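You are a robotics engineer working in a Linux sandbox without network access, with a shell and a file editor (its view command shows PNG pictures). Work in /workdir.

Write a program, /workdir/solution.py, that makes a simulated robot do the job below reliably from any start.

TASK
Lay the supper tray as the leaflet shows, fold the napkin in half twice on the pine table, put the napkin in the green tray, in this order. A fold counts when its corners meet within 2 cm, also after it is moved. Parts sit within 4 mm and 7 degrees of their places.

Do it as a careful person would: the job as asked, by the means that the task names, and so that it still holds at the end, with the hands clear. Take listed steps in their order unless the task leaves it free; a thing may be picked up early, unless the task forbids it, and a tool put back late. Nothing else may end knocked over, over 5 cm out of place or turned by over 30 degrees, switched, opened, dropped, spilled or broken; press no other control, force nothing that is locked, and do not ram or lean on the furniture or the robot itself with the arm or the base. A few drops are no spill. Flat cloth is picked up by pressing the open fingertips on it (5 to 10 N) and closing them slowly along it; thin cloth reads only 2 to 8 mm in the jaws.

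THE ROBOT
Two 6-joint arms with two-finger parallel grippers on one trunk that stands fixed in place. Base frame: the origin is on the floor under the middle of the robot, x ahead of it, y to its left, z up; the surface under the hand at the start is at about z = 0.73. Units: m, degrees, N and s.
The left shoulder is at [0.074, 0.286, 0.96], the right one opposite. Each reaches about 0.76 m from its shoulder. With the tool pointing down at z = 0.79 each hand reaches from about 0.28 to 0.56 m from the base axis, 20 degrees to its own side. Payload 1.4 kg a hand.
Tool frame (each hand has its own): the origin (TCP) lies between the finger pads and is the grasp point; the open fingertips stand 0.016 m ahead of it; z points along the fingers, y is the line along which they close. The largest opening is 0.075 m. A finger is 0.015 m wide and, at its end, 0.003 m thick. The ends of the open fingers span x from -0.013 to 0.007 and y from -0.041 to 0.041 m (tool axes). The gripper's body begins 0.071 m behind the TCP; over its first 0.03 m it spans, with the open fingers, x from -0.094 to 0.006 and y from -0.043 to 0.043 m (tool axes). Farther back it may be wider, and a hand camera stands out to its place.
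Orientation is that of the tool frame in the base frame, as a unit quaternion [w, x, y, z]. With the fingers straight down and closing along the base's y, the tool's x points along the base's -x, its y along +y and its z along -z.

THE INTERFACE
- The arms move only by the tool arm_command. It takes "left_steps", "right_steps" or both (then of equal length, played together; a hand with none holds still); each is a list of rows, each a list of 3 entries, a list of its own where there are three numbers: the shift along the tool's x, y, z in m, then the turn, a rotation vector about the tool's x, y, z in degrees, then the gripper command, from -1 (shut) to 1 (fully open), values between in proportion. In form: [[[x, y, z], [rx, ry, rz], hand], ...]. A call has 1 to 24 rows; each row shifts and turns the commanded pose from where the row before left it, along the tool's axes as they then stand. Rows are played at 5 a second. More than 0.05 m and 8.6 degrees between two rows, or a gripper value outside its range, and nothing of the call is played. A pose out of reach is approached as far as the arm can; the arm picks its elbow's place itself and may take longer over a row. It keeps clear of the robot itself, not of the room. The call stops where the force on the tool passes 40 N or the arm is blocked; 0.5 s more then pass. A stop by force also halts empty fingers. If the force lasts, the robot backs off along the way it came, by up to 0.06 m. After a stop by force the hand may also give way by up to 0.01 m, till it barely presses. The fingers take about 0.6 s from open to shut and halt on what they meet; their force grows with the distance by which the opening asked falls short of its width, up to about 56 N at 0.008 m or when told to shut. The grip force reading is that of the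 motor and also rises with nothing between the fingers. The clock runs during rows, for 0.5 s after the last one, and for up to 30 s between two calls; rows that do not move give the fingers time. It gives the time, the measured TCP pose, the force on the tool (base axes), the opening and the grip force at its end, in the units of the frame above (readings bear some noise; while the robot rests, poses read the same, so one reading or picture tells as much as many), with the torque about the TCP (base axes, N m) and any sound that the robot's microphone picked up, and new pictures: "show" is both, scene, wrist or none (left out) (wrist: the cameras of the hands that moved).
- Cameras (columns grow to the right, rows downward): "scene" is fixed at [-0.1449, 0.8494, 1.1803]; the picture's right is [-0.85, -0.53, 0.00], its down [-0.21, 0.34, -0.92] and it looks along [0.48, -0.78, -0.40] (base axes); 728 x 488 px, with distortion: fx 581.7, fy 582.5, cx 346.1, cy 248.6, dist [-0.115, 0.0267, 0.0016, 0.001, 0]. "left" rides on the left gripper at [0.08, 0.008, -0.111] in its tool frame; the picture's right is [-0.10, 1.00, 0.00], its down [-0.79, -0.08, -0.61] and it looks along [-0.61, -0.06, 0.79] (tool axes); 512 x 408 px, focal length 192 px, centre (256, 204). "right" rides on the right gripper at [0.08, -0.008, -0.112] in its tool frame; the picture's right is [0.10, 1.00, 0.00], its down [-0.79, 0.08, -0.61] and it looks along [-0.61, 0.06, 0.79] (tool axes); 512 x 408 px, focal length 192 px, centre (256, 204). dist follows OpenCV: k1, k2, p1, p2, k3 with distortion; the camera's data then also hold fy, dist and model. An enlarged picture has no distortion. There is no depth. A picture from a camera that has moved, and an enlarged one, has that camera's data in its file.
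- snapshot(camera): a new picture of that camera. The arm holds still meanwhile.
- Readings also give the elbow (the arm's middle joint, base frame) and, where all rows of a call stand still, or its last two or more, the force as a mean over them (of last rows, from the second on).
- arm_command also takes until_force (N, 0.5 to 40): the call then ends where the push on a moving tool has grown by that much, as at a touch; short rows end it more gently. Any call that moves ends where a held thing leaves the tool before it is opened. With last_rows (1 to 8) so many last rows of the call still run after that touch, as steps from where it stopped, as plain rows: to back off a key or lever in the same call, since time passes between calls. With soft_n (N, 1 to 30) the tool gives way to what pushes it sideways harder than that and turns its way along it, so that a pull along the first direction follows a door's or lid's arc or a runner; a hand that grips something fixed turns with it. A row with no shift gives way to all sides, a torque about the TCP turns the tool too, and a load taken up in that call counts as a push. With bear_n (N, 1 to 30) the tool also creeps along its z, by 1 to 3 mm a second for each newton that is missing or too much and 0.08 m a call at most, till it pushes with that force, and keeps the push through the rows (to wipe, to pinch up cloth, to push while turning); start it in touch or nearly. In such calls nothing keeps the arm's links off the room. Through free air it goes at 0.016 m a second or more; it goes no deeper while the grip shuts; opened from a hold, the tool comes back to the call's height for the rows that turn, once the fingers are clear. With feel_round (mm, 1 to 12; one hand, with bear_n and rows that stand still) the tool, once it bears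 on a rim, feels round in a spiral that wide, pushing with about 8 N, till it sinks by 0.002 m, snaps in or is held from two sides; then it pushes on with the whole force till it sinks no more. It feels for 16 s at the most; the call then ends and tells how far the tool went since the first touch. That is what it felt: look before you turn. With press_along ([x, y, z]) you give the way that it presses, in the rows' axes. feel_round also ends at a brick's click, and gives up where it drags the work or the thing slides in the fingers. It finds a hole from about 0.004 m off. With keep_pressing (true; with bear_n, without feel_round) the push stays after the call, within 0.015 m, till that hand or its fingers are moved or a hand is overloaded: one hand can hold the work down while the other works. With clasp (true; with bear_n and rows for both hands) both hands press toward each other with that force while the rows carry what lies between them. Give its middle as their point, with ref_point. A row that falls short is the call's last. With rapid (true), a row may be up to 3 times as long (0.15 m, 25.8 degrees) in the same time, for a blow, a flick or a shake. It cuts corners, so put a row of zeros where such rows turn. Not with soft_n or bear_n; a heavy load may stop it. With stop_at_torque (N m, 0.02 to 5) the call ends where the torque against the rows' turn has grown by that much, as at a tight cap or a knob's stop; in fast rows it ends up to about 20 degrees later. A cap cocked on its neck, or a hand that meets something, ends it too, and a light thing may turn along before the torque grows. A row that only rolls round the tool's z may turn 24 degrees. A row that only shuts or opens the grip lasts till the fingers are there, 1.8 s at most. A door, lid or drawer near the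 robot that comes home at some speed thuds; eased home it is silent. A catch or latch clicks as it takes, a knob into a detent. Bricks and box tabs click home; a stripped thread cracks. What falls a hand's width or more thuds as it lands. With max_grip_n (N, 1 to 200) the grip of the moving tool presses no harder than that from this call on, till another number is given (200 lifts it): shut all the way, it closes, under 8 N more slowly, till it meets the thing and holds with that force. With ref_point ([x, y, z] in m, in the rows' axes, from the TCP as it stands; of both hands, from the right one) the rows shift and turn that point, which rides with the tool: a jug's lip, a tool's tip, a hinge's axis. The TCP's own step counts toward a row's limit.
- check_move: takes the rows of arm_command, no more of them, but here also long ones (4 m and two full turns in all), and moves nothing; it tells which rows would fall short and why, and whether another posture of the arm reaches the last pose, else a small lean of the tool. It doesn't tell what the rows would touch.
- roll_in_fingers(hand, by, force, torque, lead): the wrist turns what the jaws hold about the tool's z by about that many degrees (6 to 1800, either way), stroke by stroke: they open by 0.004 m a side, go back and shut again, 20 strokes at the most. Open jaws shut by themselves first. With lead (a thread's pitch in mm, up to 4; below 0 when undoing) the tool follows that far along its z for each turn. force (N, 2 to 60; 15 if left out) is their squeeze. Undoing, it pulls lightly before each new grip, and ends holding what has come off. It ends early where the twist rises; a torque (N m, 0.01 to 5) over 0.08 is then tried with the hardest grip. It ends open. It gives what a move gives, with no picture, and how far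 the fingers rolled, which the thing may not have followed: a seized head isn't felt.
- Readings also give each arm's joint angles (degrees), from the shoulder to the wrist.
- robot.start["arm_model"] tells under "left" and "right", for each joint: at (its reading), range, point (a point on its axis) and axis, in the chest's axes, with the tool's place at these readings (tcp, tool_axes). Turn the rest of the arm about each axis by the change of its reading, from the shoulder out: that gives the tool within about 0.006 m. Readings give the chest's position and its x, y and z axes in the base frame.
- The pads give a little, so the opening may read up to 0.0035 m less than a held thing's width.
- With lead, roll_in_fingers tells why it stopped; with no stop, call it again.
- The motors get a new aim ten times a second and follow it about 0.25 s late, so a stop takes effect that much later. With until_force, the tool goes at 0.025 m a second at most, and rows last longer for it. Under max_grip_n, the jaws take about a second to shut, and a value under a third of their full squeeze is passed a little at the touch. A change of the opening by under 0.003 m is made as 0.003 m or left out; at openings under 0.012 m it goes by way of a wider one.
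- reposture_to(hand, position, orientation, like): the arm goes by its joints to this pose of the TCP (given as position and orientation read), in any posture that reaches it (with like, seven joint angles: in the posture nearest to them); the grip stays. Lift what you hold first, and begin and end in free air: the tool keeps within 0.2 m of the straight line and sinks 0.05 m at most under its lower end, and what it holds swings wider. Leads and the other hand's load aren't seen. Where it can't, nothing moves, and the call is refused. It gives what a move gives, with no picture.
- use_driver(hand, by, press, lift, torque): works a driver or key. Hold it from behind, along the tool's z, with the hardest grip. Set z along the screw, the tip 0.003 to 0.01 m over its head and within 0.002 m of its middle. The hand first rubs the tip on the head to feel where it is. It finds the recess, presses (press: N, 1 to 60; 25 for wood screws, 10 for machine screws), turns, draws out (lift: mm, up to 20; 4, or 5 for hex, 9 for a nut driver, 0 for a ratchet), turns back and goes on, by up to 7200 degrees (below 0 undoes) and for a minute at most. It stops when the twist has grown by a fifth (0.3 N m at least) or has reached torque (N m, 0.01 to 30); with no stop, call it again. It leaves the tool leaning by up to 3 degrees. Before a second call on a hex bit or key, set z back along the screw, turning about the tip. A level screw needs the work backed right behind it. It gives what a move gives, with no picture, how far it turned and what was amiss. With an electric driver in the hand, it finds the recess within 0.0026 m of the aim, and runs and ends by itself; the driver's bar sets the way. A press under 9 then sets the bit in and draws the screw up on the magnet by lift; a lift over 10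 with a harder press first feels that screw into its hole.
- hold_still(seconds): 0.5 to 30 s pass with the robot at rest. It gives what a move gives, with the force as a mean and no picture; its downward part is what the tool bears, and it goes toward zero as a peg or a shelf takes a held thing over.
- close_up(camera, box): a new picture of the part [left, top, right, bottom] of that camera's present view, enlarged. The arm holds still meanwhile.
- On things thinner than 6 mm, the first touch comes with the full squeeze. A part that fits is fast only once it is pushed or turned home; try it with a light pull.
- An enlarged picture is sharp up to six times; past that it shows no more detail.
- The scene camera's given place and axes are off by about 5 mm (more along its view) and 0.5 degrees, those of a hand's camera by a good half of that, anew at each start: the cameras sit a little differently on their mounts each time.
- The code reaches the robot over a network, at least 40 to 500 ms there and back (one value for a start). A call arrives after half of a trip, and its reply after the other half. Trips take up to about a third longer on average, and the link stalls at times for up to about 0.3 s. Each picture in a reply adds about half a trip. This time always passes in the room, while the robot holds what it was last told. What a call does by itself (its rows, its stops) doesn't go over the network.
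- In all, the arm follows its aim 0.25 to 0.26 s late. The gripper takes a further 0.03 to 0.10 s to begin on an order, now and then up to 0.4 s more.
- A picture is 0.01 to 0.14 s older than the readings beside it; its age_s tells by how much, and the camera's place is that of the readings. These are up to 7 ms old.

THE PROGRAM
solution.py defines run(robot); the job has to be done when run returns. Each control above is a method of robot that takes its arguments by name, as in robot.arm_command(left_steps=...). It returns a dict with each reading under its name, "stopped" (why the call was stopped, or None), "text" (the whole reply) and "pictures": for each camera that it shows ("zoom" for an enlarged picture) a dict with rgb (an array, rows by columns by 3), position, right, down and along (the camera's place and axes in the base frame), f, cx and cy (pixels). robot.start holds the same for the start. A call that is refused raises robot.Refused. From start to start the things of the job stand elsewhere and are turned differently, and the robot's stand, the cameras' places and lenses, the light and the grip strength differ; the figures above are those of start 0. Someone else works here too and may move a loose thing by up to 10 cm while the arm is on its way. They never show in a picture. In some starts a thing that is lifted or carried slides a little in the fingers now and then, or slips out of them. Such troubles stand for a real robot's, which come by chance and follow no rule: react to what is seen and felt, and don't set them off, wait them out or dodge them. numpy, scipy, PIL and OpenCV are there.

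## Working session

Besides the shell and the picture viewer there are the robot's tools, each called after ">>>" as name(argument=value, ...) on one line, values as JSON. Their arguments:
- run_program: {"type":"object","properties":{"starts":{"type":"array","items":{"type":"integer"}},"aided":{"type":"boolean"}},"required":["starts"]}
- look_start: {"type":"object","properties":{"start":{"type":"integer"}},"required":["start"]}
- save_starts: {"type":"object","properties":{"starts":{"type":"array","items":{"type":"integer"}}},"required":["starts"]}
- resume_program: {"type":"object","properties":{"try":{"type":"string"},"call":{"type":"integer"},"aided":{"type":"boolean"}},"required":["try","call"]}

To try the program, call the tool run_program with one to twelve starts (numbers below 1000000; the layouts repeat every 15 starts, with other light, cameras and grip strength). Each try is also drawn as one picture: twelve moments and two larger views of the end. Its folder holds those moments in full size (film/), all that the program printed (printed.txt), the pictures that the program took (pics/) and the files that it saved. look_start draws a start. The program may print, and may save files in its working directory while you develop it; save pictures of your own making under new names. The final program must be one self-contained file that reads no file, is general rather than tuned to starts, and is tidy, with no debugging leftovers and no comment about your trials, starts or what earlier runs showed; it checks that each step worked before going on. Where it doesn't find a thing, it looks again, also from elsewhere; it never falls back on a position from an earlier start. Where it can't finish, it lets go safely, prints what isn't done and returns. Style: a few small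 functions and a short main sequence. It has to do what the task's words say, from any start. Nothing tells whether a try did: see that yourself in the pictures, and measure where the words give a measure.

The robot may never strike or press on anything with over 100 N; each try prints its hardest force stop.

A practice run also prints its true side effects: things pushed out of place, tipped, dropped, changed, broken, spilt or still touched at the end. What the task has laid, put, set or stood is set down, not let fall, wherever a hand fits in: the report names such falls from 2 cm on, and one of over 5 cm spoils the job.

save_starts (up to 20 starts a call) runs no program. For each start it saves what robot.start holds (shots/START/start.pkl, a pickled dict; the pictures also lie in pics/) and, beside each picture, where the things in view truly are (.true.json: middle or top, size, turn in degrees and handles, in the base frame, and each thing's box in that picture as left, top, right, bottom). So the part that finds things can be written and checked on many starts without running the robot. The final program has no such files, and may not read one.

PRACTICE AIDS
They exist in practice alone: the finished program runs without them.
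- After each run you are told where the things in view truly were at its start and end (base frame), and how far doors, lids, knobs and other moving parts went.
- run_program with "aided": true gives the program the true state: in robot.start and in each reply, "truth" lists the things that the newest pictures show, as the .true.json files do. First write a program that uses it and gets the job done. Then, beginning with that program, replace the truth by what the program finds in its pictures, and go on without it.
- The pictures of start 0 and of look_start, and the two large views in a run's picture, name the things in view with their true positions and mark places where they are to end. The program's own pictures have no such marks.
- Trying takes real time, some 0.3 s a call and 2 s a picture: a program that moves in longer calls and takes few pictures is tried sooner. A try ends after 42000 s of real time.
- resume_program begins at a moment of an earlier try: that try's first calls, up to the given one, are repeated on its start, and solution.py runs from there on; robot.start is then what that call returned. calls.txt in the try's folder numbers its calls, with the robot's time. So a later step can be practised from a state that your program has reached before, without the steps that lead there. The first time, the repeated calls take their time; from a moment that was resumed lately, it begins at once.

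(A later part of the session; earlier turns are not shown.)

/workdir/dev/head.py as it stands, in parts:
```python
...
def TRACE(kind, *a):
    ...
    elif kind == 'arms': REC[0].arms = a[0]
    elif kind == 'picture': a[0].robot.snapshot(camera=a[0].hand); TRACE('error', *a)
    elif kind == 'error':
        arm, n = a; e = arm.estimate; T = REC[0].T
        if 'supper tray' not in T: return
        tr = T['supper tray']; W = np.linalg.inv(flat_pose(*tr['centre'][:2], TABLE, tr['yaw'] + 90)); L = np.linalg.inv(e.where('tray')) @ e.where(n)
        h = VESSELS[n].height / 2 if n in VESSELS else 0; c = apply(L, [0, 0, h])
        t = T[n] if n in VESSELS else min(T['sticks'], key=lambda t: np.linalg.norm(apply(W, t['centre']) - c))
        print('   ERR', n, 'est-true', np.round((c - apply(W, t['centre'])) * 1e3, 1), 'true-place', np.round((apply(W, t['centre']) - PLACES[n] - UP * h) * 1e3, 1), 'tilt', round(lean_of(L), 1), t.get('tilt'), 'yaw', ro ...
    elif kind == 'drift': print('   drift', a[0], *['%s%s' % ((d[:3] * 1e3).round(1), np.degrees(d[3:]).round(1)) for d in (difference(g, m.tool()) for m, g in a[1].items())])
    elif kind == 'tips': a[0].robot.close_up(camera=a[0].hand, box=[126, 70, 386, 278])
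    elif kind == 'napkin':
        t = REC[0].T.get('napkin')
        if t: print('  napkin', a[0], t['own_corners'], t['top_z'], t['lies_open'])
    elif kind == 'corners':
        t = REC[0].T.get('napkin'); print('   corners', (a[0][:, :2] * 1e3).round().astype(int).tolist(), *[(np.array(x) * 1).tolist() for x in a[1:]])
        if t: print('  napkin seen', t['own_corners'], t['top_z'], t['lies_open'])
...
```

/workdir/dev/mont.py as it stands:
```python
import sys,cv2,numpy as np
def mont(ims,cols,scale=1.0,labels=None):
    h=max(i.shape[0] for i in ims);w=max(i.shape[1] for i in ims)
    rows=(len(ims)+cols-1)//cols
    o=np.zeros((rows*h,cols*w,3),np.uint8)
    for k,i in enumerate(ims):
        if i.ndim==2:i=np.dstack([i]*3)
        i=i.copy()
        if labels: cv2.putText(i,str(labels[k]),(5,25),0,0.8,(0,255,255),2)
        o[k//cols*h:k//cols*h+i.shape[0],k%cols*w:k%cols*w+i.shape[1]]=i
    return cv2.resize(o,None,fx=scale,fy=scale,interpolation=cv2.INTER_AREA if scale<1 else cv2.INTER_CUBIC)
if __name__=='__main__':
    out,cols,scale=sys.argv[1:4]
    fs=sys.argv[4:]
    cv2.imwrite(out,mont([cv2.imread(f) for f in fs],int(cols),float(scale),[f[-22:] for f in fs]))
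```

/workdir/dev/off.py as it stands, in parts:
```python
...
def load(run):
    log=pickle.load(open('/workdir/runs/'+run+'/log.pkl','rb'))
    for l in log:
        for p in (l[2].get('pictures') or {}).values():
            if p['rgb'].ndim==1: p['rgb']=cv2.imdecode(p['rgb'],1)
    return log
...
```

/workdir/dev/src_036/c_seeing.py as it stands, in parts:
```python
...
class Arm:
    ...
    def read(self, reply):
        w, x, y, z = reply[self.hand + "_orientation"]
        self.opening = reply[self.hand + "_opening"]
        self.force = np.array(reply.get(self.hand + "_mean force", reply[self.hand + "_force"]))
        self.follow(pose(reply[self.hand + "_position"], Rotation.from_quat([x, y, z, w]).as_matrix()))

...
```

```bash
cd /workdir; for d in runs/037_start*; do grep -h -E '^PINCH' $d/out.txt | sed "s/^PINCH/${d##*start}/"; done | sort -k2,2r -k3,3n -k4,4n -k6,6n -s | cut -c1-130
```

```text
31 new 16 6 l -60 dt 1.0 z 5.1 4.6 dx -0.6 o 1.7 far -23 w 320 | far -18 0 2 near 17 -1 4
31 new 16 6 r -60 dt 1.2 z 4.8 6.1 dx -0.7 o 1.7 far -32 w 322 | far -21 0 -3 near 18 -2 -5
42 new 16 6 l -60 dt 1.3 z 6.3 6.8 dx 0.4 o 2.0 far -33 w 322 | far -24 0 -9 near 16 -1 -8
42 new 16 6 r -60 dt 1.4 z 10.2 10.4 dx 0.1 o 22.4 far -246 w 318 | far 3 0 0 near -1 0 0
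43 new 16 6 l 0 dt 6.2 z 6.7 7.1 dx 0.7 o 8.8 far -19 w 288 | far -22 2 2 near 17 -3 0
43 new 16 6 r 0 dt 1.3 z 4.5 5.7 dx -0.3 o 1.9 far -24 w 316 | far -20 0 1 near 19 0 0
45 new 16 6 l 0 dt 1.4 z 4.6 5.4 dx 0.1 o 1.9 far -18 w 316 | far -19 3 -6 near 19 0 0
45 new 16 6 r 0 dt 1.3 z 4.5 7.6 dx 1.9 o 1.5 far -38 w 268 | far -16 -4 -17 near -13 0 -2
53 new 16 6 l 0 dt 1.5 z 6.0 6.2 dx -1.6 o 2.0 far -23 w 288 | far -20 1 -2 near -1 -1 -1
53 new 16 6 r 0 dt 1.2 z 7.5 7.7 dx -1.1 o 1.8 far -26 w 312 | far -21 2 -1 near 13 2 1
56 new 16 6 l 0 dt 1.2 z 6.9 7.2 dx -0.6 o 1.5 far -21 w 288 | far -21 0 -1 near 2 0 0
56 new 16 6 r 0 dt 10.6 z 6.8 7.5 dx 0.3 o 1.9 far -23 w 308 | far -20 1 1 near 10 0 4
68 new 16 6 l 0 dt 10.9 z 6.7 8.6 dx 0.4 o 2.2 far -24 w 296 | far -27 1 9 near 30 0 0
68 new 16 6 r 0 dt 10.8 z 5.9 9.1 dx 0.9 o 2.0 far -43 w 300 | far -27 1 -17 near 14 0 1
30 new 16 6 l 60 dt 1.6 z 6.7 5.7 dx -1.2 o 1.8 far -17 w 244 | far -22 10 -12 near 0 -1 -2
30 new 16 6 r 60 dt 10.8 z 6.3 10.0 dx 2.1 o 1.8 far -101 w 285 | far -26 7 7 near -6 1 2
38 new 16 6 l 60 dt 1.4 z 6.8 8.1 dx 1.0 o 1.8 far -23 w 282 | far -24 5 -3 near 0 0 0
38 new 16 6 r 60 dt 1.4 z 5.5 5.5 dx -0.1 o 1.7 far -116 w 288 | far -19 1 -4 near -3 0 0
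41 new 16 6 l 60 dt 1.2 z 6.8 9.0 dx 0.7 o 1.5 far -25 w 256 | far -20 0 0 near 0 0 0
41 new 16 6 r 60 dt 1.2 z 5.4 7.3 dx -0.2 o 1.9 far -26 w 290 | far -23 1 -3 near -4 0 0
60 new 16 6 l 60 dt 10.8 z 5.9 8.8 dx 1.3 o 2.1 far -20 w 263 | far -22 5 -4 near 0 -1 0
60 new 16 6 r 60 dt 6.1 z 4.7 4.8 dx -1.3 o 1.9 far -101 w 299 | far -22 0 -5 near -1 0 1
71 new 16 6 l 60 dt 1.3 z 3.8 6.6 dx 0.1 o 1.9 far -23 w 288 | far -21 2 -6 near -3 1 0
71 new 16 6 r 60 dt 1.2 z 5.5 6.4 dx 0.3 o 1.9 far -25 w 286 | far -22 2 -4 near -2 0 0
30 new 16 10 l -60 dt 1.4 z 11.0 12.3 dx -0.3 o 8.4 far -27 w 324 | far -22 -1 -4 near 17 0 2
30 new 16 10 r -60 dt 1.4 z 10.0 12.6 dx 0.7 o 1.8 far -34 w 325 | far -26 2 -7 near 21 -7 0
38 new 16 10 l -60 dt 1.2 z 10.1 10.7 dx -0.2 o 10.0 far -25 w 318 | far -24 -1 -1 near 16 -1 1
38 new 16 10 r -60 dt 1.1 z 10.9 11.3 dx -0.9 o 1.8 far -34 w 324 | far -23 1 -7 near 20 -5 0
41 new 16 10 l -60 dt 1.1 z 9.4 9.3 dx -0.0 o 1.5 far -22 w 320 | far -21 0 3 near 18 -3 7
41 new 16 10 r -60 dt 5.8 z 9.2 10.7 dx 0.6 o 1.9 far -21 w 322 | far -20 0 2 near 18 -3 7
60 new 16 10 l -60 dt 1.4 z 10.8 12.4 dx 0.4 o 1.9 far -33 w 324 | far -21 0 -7 near 21 -1 -6
60 new 16 10 r -60 dt 1.2 z 10.8 12.0 dx 0.4 o 1.8 far -36 w 325 | far -22 1 -11 near 23 -8 -2
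71 new 16 10 l -60 dt 1.4 z 9.8 9.3 dx -0.5 o 1.7 far -17 w 322 | far -18 0 3 near 22 -4 3
71 new 16 10 r -60 dt 1.3 z 10.7 12.3 dx -0.3 o 1.9 far -36 w 324 | far -24 0 -7 near 19 -7 -2
31 new 16 10 l 0 dt 1.0 z 10.2 10.2 dx 0.2 o 1.7 far -19 w 290 | far -21 0 1 near -2 0 0
31 new 16 10 r 0 dt 1.2 z 11.0 10.8 dx -0.3 o 1.7 far -19 w 310 | far -19 0 -2 near 5 1 0
43 new 16 10 l 60 dt 1.5 z 8.8 10.0 dx 0.0 o 2.1 far -23 w 282 | far -22 2 -5 near 0 0 0
43 new 16 10 r 60 dt 1.3 z 12.6 17.1 dx 0.5 o 1.1 far -101 w 292 | far -21 3 -4 near -2 0 0
45 new 16 10 l 60 dt 1.4 z 12.9 13.0 dx -0.2 o 2.1 far -23 w 262 | far -17 0 -10 near -5 0 0
45 new 16 10 r 60 dt 1.3 z 12.5 13.5 dx 0.6 o 0.0 far -119 w 244 | far 0 4 1 near -1 0 0
53 new 16 10 l 60 dt 1.2 z 10.7 11.2 dx 0.3 o 0.0 far -20 w 274 | far -13 -7 6 near 1 0 0
53 new 16 10 r 60 dt 1.4 z 10.0 11.4 dx -0.6 o 2.0 far -25 w 302 | far -22 3 -5 near 0 0 0
56 new 16 10 l 60 dt 1.2 z 10.6 13.0 dx 0.8 o 0.0 far -21 w 284 | far -24 4 3 near -3 0 0
56 new 16 10 r 60 dt 1.3 z 9.6 9.7 dx -0.1 o 1.9 far -28 w 292 | far -33 7 -3 near -2 0 0
68 new 16 10 l 60 dt 1.3 z 9.6 10.5 dx -0.1 o 1.9 far -9 w 274 | far -23 11 4 near 1 0 0
68 new 16 10 r 60 dt 6.1 z 10.6 11.2 dx 0.1 o 7.8 far -24 w 256 | far -11 -5 -5 near -3 0 0
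43 new 22 10 l -60 dt 2.0 z 9.7 11.5 dx 0.9 o 1.9 far -20 w 312 | far -11 0 -4 near 12 0 1
43 new 22 10 r -60 dt 1.6 z 10.0 12.5 dx 0.1 o 1.7 far -36 w 326 | far -17 0 -15 near 14 0 -1
45 new 22 10 l -60 dt 1.9 z 9.6 11.8 dx 1.0 o 1.9 far -17 w 320 | far -16 0 4 near 16 -1 5
45 new 22 10 r -60 dt 1.8 z 10.8 13.6 dx 1.2 o 1.7 far -42 w 324 | far -17 -1 -27 near 16 -1 -8
53 new 22 10 l -60 dt 1.3 z 10.0 11.7 dx 1.0 o 1.7 far -17 w 318 | far -16 0 1 near 16 -1 4
53 new 22 10 r -60 dt 1.6 z 10.4 13.1 dx 0.2 o 1.8 far -20 w 322 | far -17 0 1 near 16 -1 8
56 new 22 10 l -60 dt 1.4 z 10.7 11.2 dx -0.5 o 1.5 far -21 w 322 | far -18 0 1 near 15 0 6
56 new 22 10 r -60 dt 6.2 z 9.5 12.1 dx 0.6 o 1.9 far -21 w 322 | far -14 -1 0 near 16 0 6
68 new 22 10 l -60 dt 6.4 z 9.5 11.4 dx 0.7 o 1.9 far -20 w 318 | far -17 0 0 near 13 -1 8
68 new 22 10 r -60 dt 1.9 z 9.4 11.0 dx -0.1 o 1.9 far -20 w 320 | far -17 0 0 near 16 -1 6
30 new 22 10 l 0 dt 1.6 z 10.5 12.5 dx -0.8 o 1.8 far -18 w 305 | far -15 0 -1 near 1 -1 1
30 new 22 10 r 0 dt 1.4 z 10.5 11.0 dx 0.6 o 1.8 far -21 w 317 | far -17 0 -4 near 15 0 3
38 new 22 10 l 0 dt 1.3 z 10.6 12.6 dx 0.4 o 1.7 far -19 w 298 | far -17 1 0 near -3 0 0
38 new 22 10 r 0 dt 1.3 z 10.9 12.8 dx 2.0 o 1.9 far -28 w 302 | far -22 -1 0 near 16 -2 0
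41 new 22 10 l 0 dt 1.2 z 10.4 11.3 dx 0.4 o 2.3 far -19 w 294 | far -22 1 4 near 17 0 30
41 new 22 10 r 0 dt 1.8 z 8.7 10.0 dx 0.9 o 1.5 far -20 w 312 | far -17 1 -4 near 11 1 -4
60 new 22 10 l 0 dt 1.9 z 10.6 12.2 dx 0.8 o 1.8 far -17 w 306 | far -17 0 1 near 0 0 0
60 new 22 10 r 0 dt 1.8 z 10.6 12.2 dx -0.9 o 1.8 far -19 w 314 | far -17 0 -4 near 13 0 4
71 new 22 10 l 0 dt 1.8 z 10.7 11.4 dx -0.6 o 1.9 far -21 w 318 | far -14 0 -5 near 19 0 0
71 new 22 10 r 0 dt 1.9 z 11.0 12.2 dx 0.1 o 1.9 far -22 w 316 | far -19 1 -2 near 13 0 5
31 new 22 10 l 60 dt 1.3 z 10.5 11.9 dx 0.4 o 1.7 far -24 w 284 | far -20 0 -7 near 0 0 0
31 new 22 10 r 60 dt 1.6 z 9.4 10.0 dx -0.2 o 1.7 far -29 w 195 | far -16 1 -11 near -6 0 0
42 new 22 10 l 60 dt 1.6 z 10.9 12.0 dx -0.2 o 0.0 far -2 w 242 | far 12 0 0 near 1 0 0
42 new 22 10 r 60 dt 1.7 z 11.9 13.3 dx 0.1 o 0.0 far -1 w 232 | far -10 5 0 near 8 0 0
42 failed a stroke was stopped: stopped in row 6 (right hand): the held thing left the tool; the commanded pose is now the measure
30 again 16 10 l 0 dt 1.4 z 10.0 12.3 dx 1.4 o 2.1 far -33 w 292 | far -19 1 -10 near 1 0 24
30 again 16 10 r 0 dt 1.2 z 11.3 14.1 dx -0.1 o 1.8 far -21 w 312 | far -20 1 4 near 17 0 2
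31 again 16 10 l 0 dt 1.0 z 12.9 13.3 dx -0.5 o 1.7 far -21 w 288 | far -20 0 4 near 0 0 -1
31 again 16 10 r 0 dt 1.4 z 12.9 16.7 dx 0.8 o 1.7 far -24 w 292 | far -20 0 3 near -5 1 1
38 again 16 10 l 0 dt 1.2 z 11.8 12.7 dx 0.8 o 1.7 far -22 w 291 | far -17 1 1 near 0 0 0
38 again 16 10 r 0 dt 1.4 z 10.7 12.2 dx 0.4 o 1.7 far -23 w 290 | far -14 0 0 near -3 1 0
41 again 16 10 l 0 dt 1.2 z 10.2 12.3 dx 0.6 o 1.5 far -6 w 258 | far 3 0 0 near 7 1 -3
41 again 16 10 r 0 dt 1.1 z 10.4 11.9 dx 1.1 o 1.5 far -23 w 292 | far -20 0 3 near -1 1 0
43 again 16 10 l 0 dt 1.5 z 11.1 12.8 dx -0.0 o 7.1 far -17 w 284 | far -13 0 1 near 17 -2 1
43 again 16 10 r 0 dt 1.4 z 8.8 9.2 dx -1.3 o 1.7 far -23 w 292 | far -22 1 3 near -5 0 0
45 again 16 10 l 0 dt 1.3 z 10.6 11.7 dx -0.3 o 1.9 far -20 w 284 | far -17 2 -4 near -5 0 1
45 again 16 10 r 0 dt 1.4 z 9.8 11.1 dx -0.9 o 1.5 far -13 w 272 | far -3 -4 0 near -2 0 0
53 again 16 10 l 0 dt 6.0 z 10.6 11.9 dx 0.8 o 2.2 far -32 w 276 | far -21 1 -4 near -3 1 -2
53 again 16 10 r 0 dt 1.3 z 11.2 12.9 dx 0.5 o 1.7 far -23 w 304 | far -18 2 -1 near 0 0 7
56 again 16 10 l 0 dt 1.3 z 10.6 11.2 dx -0.3 o 1.5 far -24 w 284 | far -21 0 2 near -1 0 0
56 again 16 10 r 0 dt 1.2 z 9.1 11.9 dx 1.0 o 1.9 far -24 w 296 | far -21 2 1 near -3 0 1
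60 again 16 10 l 0 dt 1.3 z 11.0 13.0 dx 0.5 o 1.8 far -23 w 296 | far -18 0 2 near -1 0 0
60 again 16 10 r 0 dt 1.5 z 9.3 10.9 dx 0.6 o 1.8 far -23 w 297 | far -20 1 2 near -2 0 1
68 again 16 10 l 0 dt 1.5 z 10.3 11.1 dx 0.5 o 2.4 far -7 w 272 | far -1 0 2 near 15 0 12
68 again 16 10 r 0 dt 1.6 z 10.0 11.3 dx 0.7 o 1.9 far -1 w 248 | far 7 0 0 near 21 -6 -2
71 again 16 10 l 0 dt 2.0 z 9.9 11.4 dx 0.7 o 1.9 far -23 w 302 | far -19 2 0 near 10 0 0
71 again 16 10 r 0 dt 1.3 z 10.1 10.6 dx -0.7 o 1.7 far -22 w 292 | far -22 2 1 near -5 1 0
```

```bash
cd /workdir; for d in runs/037_start*; do echo ${d##*start} $(grep -h -E '^FLAT' $d/out.txt | sed 's/FLAT/|/'); done; grep -h wall runs/037_start*/out.txt | grep cpu
```

```text
30 | new -21 -21 -4 -4 | new -12 -12 -3 -3 | again -41 -41 -36 -34 | new -13 -15 4 3
31 | new -31 -30 -15 -16 | new -3 -3 -18 -17 | again -4 -4 -5 -6 | new -17 -18 -7 -7
38 | new -23 -23 -20 -20 | new -8 -7 -15 -15 | again -9 -9 -2 -1 | new -19 -19 7 8
41 | new -25 -26 -6 -6 | new -47 -45 -19 -20 | again 2 2 -4 -4 | new -12 -9 4 4
42 | new -42 -40 -1 -1 | new 16 16 -28 -27
43 | new -32 -30 -2 -1 | new -4 -2 -27 -28 | again -4 -3 0 0 | new -12 -13 -4 -3
45 | new -4 -5 -66 -73 | new -36 -35 14 16 | again -3 -2 8 7 | new -9 -8 -17 -16
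53 | new -38 -36 -8 -9 | new -20 -19 -17 -17 | again -4 -3 -6 -5 | new 0 0 -5 -5
56 | new -35 -34 -6 -7 | new -4 -4 -19 -20 | again -1 -1 -7 -5 | new -32 -32 -16 -19
60 | new -21 -20 -8 -6 | new -6 -8 -26 -24 | again 0 -2 -4 -2 | new -1 -1 -24 -24
68 | new -21 -22 -18 -18 | new -24 -24 -58 -58 | again 0 2 6 6 | new -1 -1 12 13
71 | new -3 -2 -3 -2 | new -20 -20 -27 -27 | again -16 -16 -3 -3 | new -2 0 -16 -17
wall 499.06788992881775 cpu 15.691879006
wall 528.5802795886993 cpu 16.651868778
wall 461.86330699920654 cpu 16.188043247
wall 547.4339249134064 cpu 15.736539328
wall 330.35730934143066 cpu 15.02382478
wall 518.7164568901062 cpu 15.830575355999999
wall 493.6553428173065 cpu 16.907194149000002
wall 494.8004767894745 cpu 16.457983517
wall 496.4224352836609 cpu 16.019009026000003
wall 547.0341200828552 cpu 15.953938899999999
wall 644.6612377166748 cpu 16.131484228
wall 499.63066840171814 cpu 15.789009966000002
```

```bash
cd /workdir/dev; cat > t82.py <<'E'
import sys,re,pickle,cv2
from mont import mont
ims=[];lab=[]
for a in sys.argv[2:]:
    s,k=a.split(':'); h=k[-1]; k=int(k[:-1]); d='/workdir/runs/037_start'+s
    log=pickle.load(open(d+'/log.pkl','rb'))
    cs=[i for i,l in enumerate(log) if l[0]=='close_up' and l[1]['box']==[126,70,386,278] and l[1]['camera'][0]==h]
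    for i in cs[2*k:2*k+2]:
        im=cv2.imdecode(log[i][2]['pictures']['zoom']['rgb'],1)[...,::-1]; H,W=im.shape[:2]
        im=im[int(.1*H):int(.7*H),int(.2*W):int(.85*W)]; f=(1900//int(sys.argv[1]))/im.shape[1]
        ims.append(cv2.resize(im,None,fx=f,fy=f,interpolation=cv2.INTER_AREA)); lab.append(a)
cv2.imwrite('/workdir/dev/m1.jpg',mont(ims,int(sys.argv[1]),1,lab))
E
python3 t82.py 4 45:0l 45:0r 43:0l 43:0r 53:0l 53:0r 60:0l 60:0r; grep -h -E "^   side" ../runs/036_start*/out.txt | paste - - - - | cut -c1-120; for s in 45 43 53 60; do grep -h -E "^   side" ../runs/037_start$s/out.txt | head -2 | paste - -; done
```

```text
   side left -164 158	   side right -159 161	   side left -147 145	   side right -143 140
   side left -164 156	   side right -158 164	   side left -146 143	   side right -144 141
   side left -166 153	   side right -163 161	   side left -146 138	   side right -147 140
   side left -175 154	   side right -162 163	   side left -154 139	   side right -148 138
   side left -162 156	   side right -159 162	   side left -144 138	   side right -144 136
   side left -164 158	   side right -158 158	   side left -143 137	   side right -146 138
   side left -164 158	   side right -158 162	   side left -147 144	   side right -144 138
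   side left -163 157	   side right -160 162	   side left -154 126	   side right -145 139
   side left -156 150	   side left -160 154	   side right -159 160	   side left -149 142
   side right -145 138	   side left -156 149	   side left -160 156	   side right -160 162
   side left -146 138	   side right -143 138	   side left -157 147	   side left -167 153
   side right -159 162	   side left -117 150	   side right -138 132	   side left -164 160
   side right -159 164	   side left -144 142	   side right -145 140	
   side left -103 217	   side right -100 224
   side left -101 211	   side right -100 226
   side left -102 216	   side right -101 221
   side left -104 220	   side right -100 224
```

View /workdir/dev/m1.jpg

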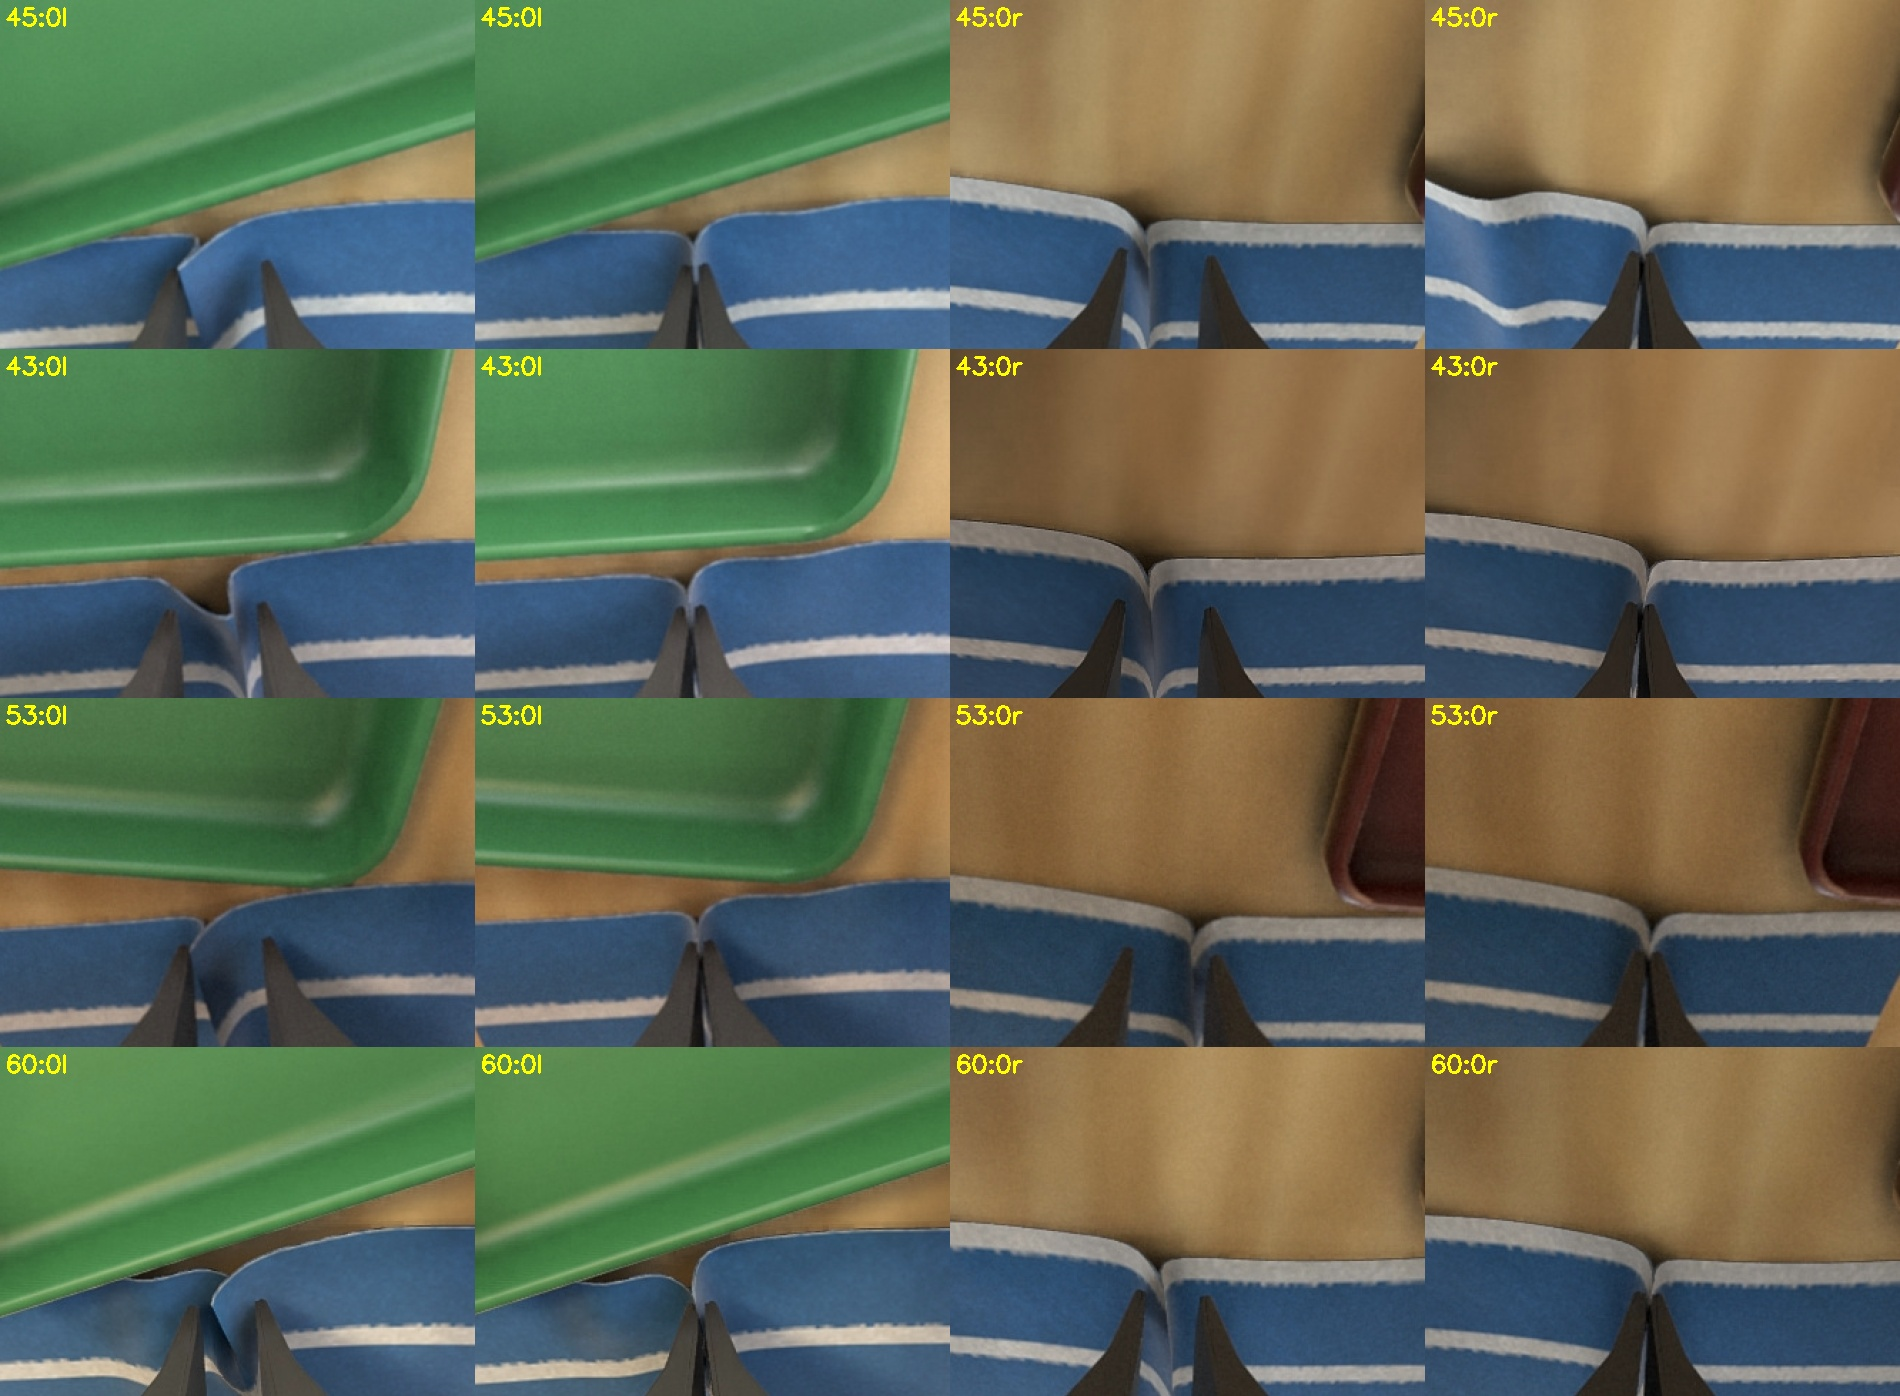

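```bash
cd /workdir
for d in runs/036_start*; do echo "== ${d##*start}"; grep -E "ERR (first|second) chopstick" $d/out.txt | awk '{f=($1=="FINAL")?"F":""; print f $0}' | sed -E 's/ +ERR / /; s/ chopstick est-true//; s/true-place/T/; s/tilt.*//' | grep -B1 -E '^FFINAL' | tail -4 | tr '\n' ' ' | sed 's/FFINAL//g; s/  */ /g'; grep -E " o=1[4-9]\.[0-9] g" $d/out.txt | grep " r5 " | sed -E 's/.*o=/o=/' | tr '\n' ' '; echo; done | paste - - | cut -c1-230; grep -n -A40 -E "r5 .* o=1[4-9]\.[0-9] g" runs/036_start194/out.txt | grep -v "fit right tray" | cut -c1-170 | sed -n 1,48p
```

```text
== 180	 second [ 3.4 2.1 15. ] T [-1. -2. 2.] first [ 1. 0.7 -1.1] T [-0.5 -1. 0. ] second [ 0.9 0.7 -1.2] T [-2. -2. 0.] o=14.1 g=0 o=17.9 g=0 o=14.1 g=0 o=14.1 g=0 o=14.1 g=0 
== 181	 second [ 1.1 0.9 15.3] T [ 0. -1. 1.] first [ 0.4 0.9 -1.1] T [ 0.5 -1. 0. ] second [ 0.2 0.4 -1.2] T [0. 0. 0.] o=14.0 g=0 o=17.6 g=0 o=14.0 g=0 o=14.0 g=0 o=14.0 g=0 
== 182	 second [-0.4 1.3 16.3] T [ 2. -1. 1.] first [ 0.9 0.2 -0.9] T [-0.5 0. 0. ] second [ 1.2 0.4 -1. ] T [-2. -1. 0.] o=17.3 g=0 
== 184	 second [ 2.5 -1.4 16. ] T [-1. 1. 1.] first [ 0.4 0.7 -1.1] T [-0.5 0. 0. ] second [ 0.3 0.7 -1.2] T [-1. 1. 0.] o=14.1 g=0 o=17.5 g=0 o=14.1 g=0 o=14.1 g=0 o=14.1 g=0 
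== 185	 second [ 1.4 -1.4 16.6] T [1. 1. 1.] first [-0.4 0.8 -1. ] T [0.5 1. 0. ] second [ 0.4 1.2 -1. ] T [-1. 1. 0.] o=17.9 g=0 o=14.4 g=0 o=14.4 g=0 o=14.4 g=0 
== 186	 second [ 1.3 0.5 15.5] T [-1. -1. 1.] first [-0.2 0.5 -1.2] T [1.5 0. 0. ] second [-0.3 0.2 -1. ] T [-2. 0. 0.] o=17.2 g=0 
== 187	 second [ 2.7 -1.2 16.4] T [-1. 2. 1.] first [ 0.5 0.3 -1. ] T [-0.5 2. 0. ] second [ 0. 0.6 -1.1] T [-1. 2. 0.] o=14.6 g=0 o=14.6 g=0 o=17.7 g=0 o=14.3 g=0 o=14.3 g=0 o=14.3 g=0 
== 188	 second [-0.2 2.4 14. ] T [-1. -2. 2.] first [ 0.9 0.5 -1. ] T [1.5 0. 0. ] second [ 0.5 0.9 -1. ] T [-1. -2. 0.] o=14.5 g=0 o=17.8 g=0 o=14.3 g=0 o=14.4 g=0 o=19.9 g=0 o=14.3 g=0 
== 189	 second [ 2.5 0.8 16.7] T [ 1. -1. 1.] first [ 0.6 0.3 -1.1] T [0.5 0. 0. ] second [ 0.3 0.5 -1.2] T [-1. -1. 0.] o=17.0 g=0 o=14.4 g=0 o=14.4 g=0 o=14.4 g=0 
== 190	 second [ 0.2 0.4 16. ] T [ 1. -1. 1.] first [-0.5 0.7 -1.1] T [ 1.5 -2. 0. ] second [-0.7 -0.1 -1.2] T [ 0. -1. 0.] o=20.0 g=0 o=17.0 g=0 o=14.2 g=0 o=14.4 g=0 o=14.4 g=0 o=14.4 g=0 
== 191	 second [ 0.6 0.6 16.5] T [-1. -1. 0.] first [ 0.6 0.5 -0.9] T [-1.5 0. 0. ] second [ 0.7 0.4 -1. ] T [-2. -1. 0.] o=13.6 g=0 o=13.6 g=0 o=17.8 g=0 
== 194	o=13.6 g=0 o=13.9 g=0 o=17.3 g=0 
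400:#198 t=240.7   r5 [ 0.281 -0.386  0.761] F[0.2, 0.7, -1.1] o=17.3 g=0
401-#199 close_up {'camera': 'right', 'box': [126, 70, 386, 278]}
402-#200 t=242.1   r2 [ 0.282 -0.385  0.761] F[-0.3, -0.2, 0.6] o=30.3 g=0
403-#201 t=244.4   r8 [ 0.281 -0.387  0.811] F[-0.2, 0.8, -0.9] o=30.3 g=0
404-   steer [ 0.3 -1.7 -0.5]
405-   way 0 0.5 0.0 0.012
406-#203 t=247.7   r11 [ 0.346 -0.389  0.906] F[-2.3, 0.3, -0.5] o=74.8 g=0
407-#204 snapshot {'camera': 'right'}
408-   fit r tray 77 76 76 0.11 arm [ 0.3  0.8 -0.8] [ 0.  -0.1  0.1] at [ 0.3328 -0.3879  0.73  ] [-0.   0.   0.1]
409-   fit r green tray 46 46 46 0.0 arm [-0.  -0.3  0. ] [ 0.1 -0.   0.1] at [0.3679 0.2052 0.73  ] [-0.   0.   8.2]
410-#205 close_up {'camera': 'right', 'box': [255, 124, 351, 211]}
411-   fit r rice bowl 41 41 41 0.01 arm [-0.  0. -0.] [ 0. -0.  0.] at [ 0.3561 -0.3109  0.7357] [0.4 0.4 0.1]
412-   off rice bowl [ 1.  -1.1  0.7] 0.6
413-#206 close_up {'camera': 'right', 'box': [206, 98, 273, 165]}
414-   fit r relish dish 48 48 48 0.01 arm [ 0.  0. -0.] [0. 0. 0.] at [ 0.3624 -0.4074  0.7363] [0.3 0.1 0.1]
415-   off relish dish [-0.5 -1.7  1.3] 0.3
416-#207 close_up {'camera': 'right', 'box': [133, 60, 221, 146]}
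417-   fit r tea cup 77 77 77 0.26 arm [-0. -0. -0.] [ 0. -0.  0.] at [ 0.3628 -0.4821  0.7355] [0.5 0.6 0.1]
418-   off tea cup [-0.2 -0.4  0.4] 0.8
419-#208 close_up {'camera': 'right', 'box': [187, 0, 369, 137]}
420-   fit r first chopstick 88 88 88 0.2 arm [0.2 0.1 0.3] [-0.   0.1 -0. ] at [ 0.2748 -0.3892  0.7517] [-1.   0.  -0.4]
421-   fit r first chopstick 24 24 24 0.0 arm [0. 0. 0.] [-0.  0. -0.] at [ 0.2748 -0.3892  0.7517] [-1.   0.  -0.4]
422-   off first chopstick [ 3.5 -1.2 -1.4] 1.0
423-#209 close_up {'camera': 'right', 'box': [183, 0, 361, 144]}
424-   fit r second chopstick 88 88 88 0.24 arm [0.1 0.1 0.2] [-0.  0. -0.] at [ 0.2823 -0.3891  0.7518] [-1.  0. -0.]
425-   fit r second chopstick 24 24 24 0.04 arm [0. 0. 0.] [-0.  0. -0.] at [ 0.2823 -0.3891  0.7518] [-1.  0. -0.]
426-   off second chopstick [-0.5 -1.1 -1.2] 1.0
427-   way 0 0.5 0.0 0.012
428-#211 t=252.4   r9 [ 0.282 -0.406  0.93 ] F[-2.1, 0.2, -0.8] o=74.8 g=0
429-#212 snapshot {'camera': 'right'}
430-   fit r tray 80 78 78 0.19 arm [-1.9  0.1 -0.3] [-0.   0.1  0.1] at [ 0.3328 -0.3878  0.73  ] [-0.   0.   0.1]
431-   spot first chopstick [ 0.287  0.272 -0.414  0.   ]
432-   way 0 0.5 0.0 0.012
433-#214 t=258.9   r13 [ 0.28  -0.059  0.931] F[1.5, 1.7, 0.2] o=74.8 g=0
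434-#215 snapshot {'camera': 'right'}
435-   fit r tray 15 14 14 0.1 arm [ 0.9 -0.4  0.6] [-0.1 -0.1  0.1] at [ 0.3328 -0.3878  0.73  ] [-0.   0.   0.2]
436-   spot first chopstick [  0.408   0.816  -0.24  -20.   ]
437-#216 close_up {'camera': 'right', 'box': [6, 205, 104, 269]}
438-   fit r first chopstick 88 60 50 0.65 arm [-0.2  0.   0. ] [-0. -0.  0.] at [ 0.8578 -0.1326  0.7469] [  0.1   0.  -22.8]
439-   fit r first chopstick 88 60 57 0.23 arm [ 0. -0.  0.] [ 0. -0. -0.] at [ 0.8518 -0.1325  0.747 ] [ -0.1   0.  -19.2]
440-   fit r first chopstick 88 60 39 0.73 arm [ 0.4  0.1 -0.3] [-0.1  0.1  0. ] at [ 0.8566 -0.1234  0.7473] [  1.   -0.  -20.9]
```

```bash
cd /workdir/dev; cat > t83.py <<'E'
import sys,glob,re,numpy as np
for run in sys.argv[1:]:
  for d in sorted(glob.glob('/workdir/runs/%s_start*'%run)):
    t=open(d+'/out.txt').read(); out=[]
    for k in ('FOLD1','FOLD2'):
        if 'napkin '+k not in t: continue
        c=np.array(eval(re.findall(r'corners (\[\[.*?\]\])',t[:t.index('napkin '+k)])[-1])); C=np.array(eval(re.findall(r'napkin %s (\[\[.*\]\])'%k,t)[0]))*1e3
        out.append('%s sides %s true %d'%(k,np.linalg.norm(c-np.roll(c,-1,0),axis=1).round().astype(int),max(np.linalg.norm(C[1]-C[2]),np.linalg.norm(C[0]-C[3])) if k=='FOLD1' else np.linalg.norm(C[:,None]-C,axis=2).max()))
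    if out: print(d[-3:],*out)
E
python3 t83.py 034 035 036
```

```text
150 FOLD1 sides [152 328 150 332] true 9 FOLD2 sides [178 162 143 177] true 58
151 FOLD1 sides [150 321 157 332] true 9 FOLD2 sides [176 172 144 170] true 16
153 FOLD1 sides [150 322 151 328] true 11 FOLD2 sides [172 150 154 170] true 20
154 FOLD1 sides [160 322 154 325] true 13
158 FOLD1 sides [152 324 153 334] true 8 FOLD2 sides [172 174 154 182] true 61
161 FOLD1 sides [144 326 149 330] true 10 FOLD2 sides [170 150 150 174] true 15
163 FOLD1 sides [151 326 149 326] true 9 FOLD2 sides [176 179 128 174] true 15
164 FOLD1 sides [156 324 154 328] true 9 FOLD2 sides [166 160 143 177] true 15
165 FOLD1 sides [150 329 157 335] true 12 FOLD2 sides [181 178 145 170] true 15
167 FOLD1 sides [147 325 155 329] true 9 FOLD2 sides [179 171 153 174] true 17
168 FOLD1 sides [153 329 156 330] true 11 FOLD2 sides [175 169 149 171] true 13
169 FOLD1 sides [162 327 156 335] true 15
170 FOLD1 sides [148 326 153 337] true 15 FOLD2 sides [175 155 147 153] true 33
171 FOLD1 sides [153 321 151 325] true 5 FOLD2 sides [177 169 159 173] true 13
172 FOLD1 sides [155 329 154 333] true 10 FOLD2 sides [175 165 141 171] true 64
174 FOLD1 sides [147 327 155 331] true 11 FOLD2 sides [177 168 139 174] true 21
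176 FOLD1 sides [146 331 151 331] true 12 FOLD2 sides [179 178 157 165] true 61
177 FOLD1 sides [155 329 155 335] true 10 FOLD2 sides [175 165 159 178] true 18
178 FOLD1 sides [148 328 156 335] true 11 FOLD2 sides [177 177 151 176] true 20
180 FOLD1 sides [154 328 157 334] true 9 FOLD2 sides [177 165 165 175] true 16
181 FOLD1 sides [149 325 155 329] true 9 FOLD2 sides [177 182 148 171] true 17
182 FOLD1 sides [149 326 153 335] true 12 FOLD2 sides [175 174 141 178] true 22
184 FOLD1 sides [154 327 156 335] true 15 FOLD2 sides [182 175 149 173] true 22
185 FOLD1 sides [151 329 156 332] true 10 FOLD2 sides [180 174 153 168] true 14
186 FOLD1 sides [149 323 157 329] true 6 FOLD2 sides [173 165 163 173] true 10
187 FOLD1 sides [155 330 152 329] true 10 FOLD2 sides [183 183 151 165] true 18
189 FOLD1 sides [156 329 159 332] true 12 FOLD2 sides [181 179 146 170] true 17
190 FOLD1 sides [173 327 156 326] true 45 FOLD2 sides [171 156 163 172] true 48
191 FOLD1 sides [149 329 153 333] true 10 FOLD2 sides [177 180 151 171] true 19
```

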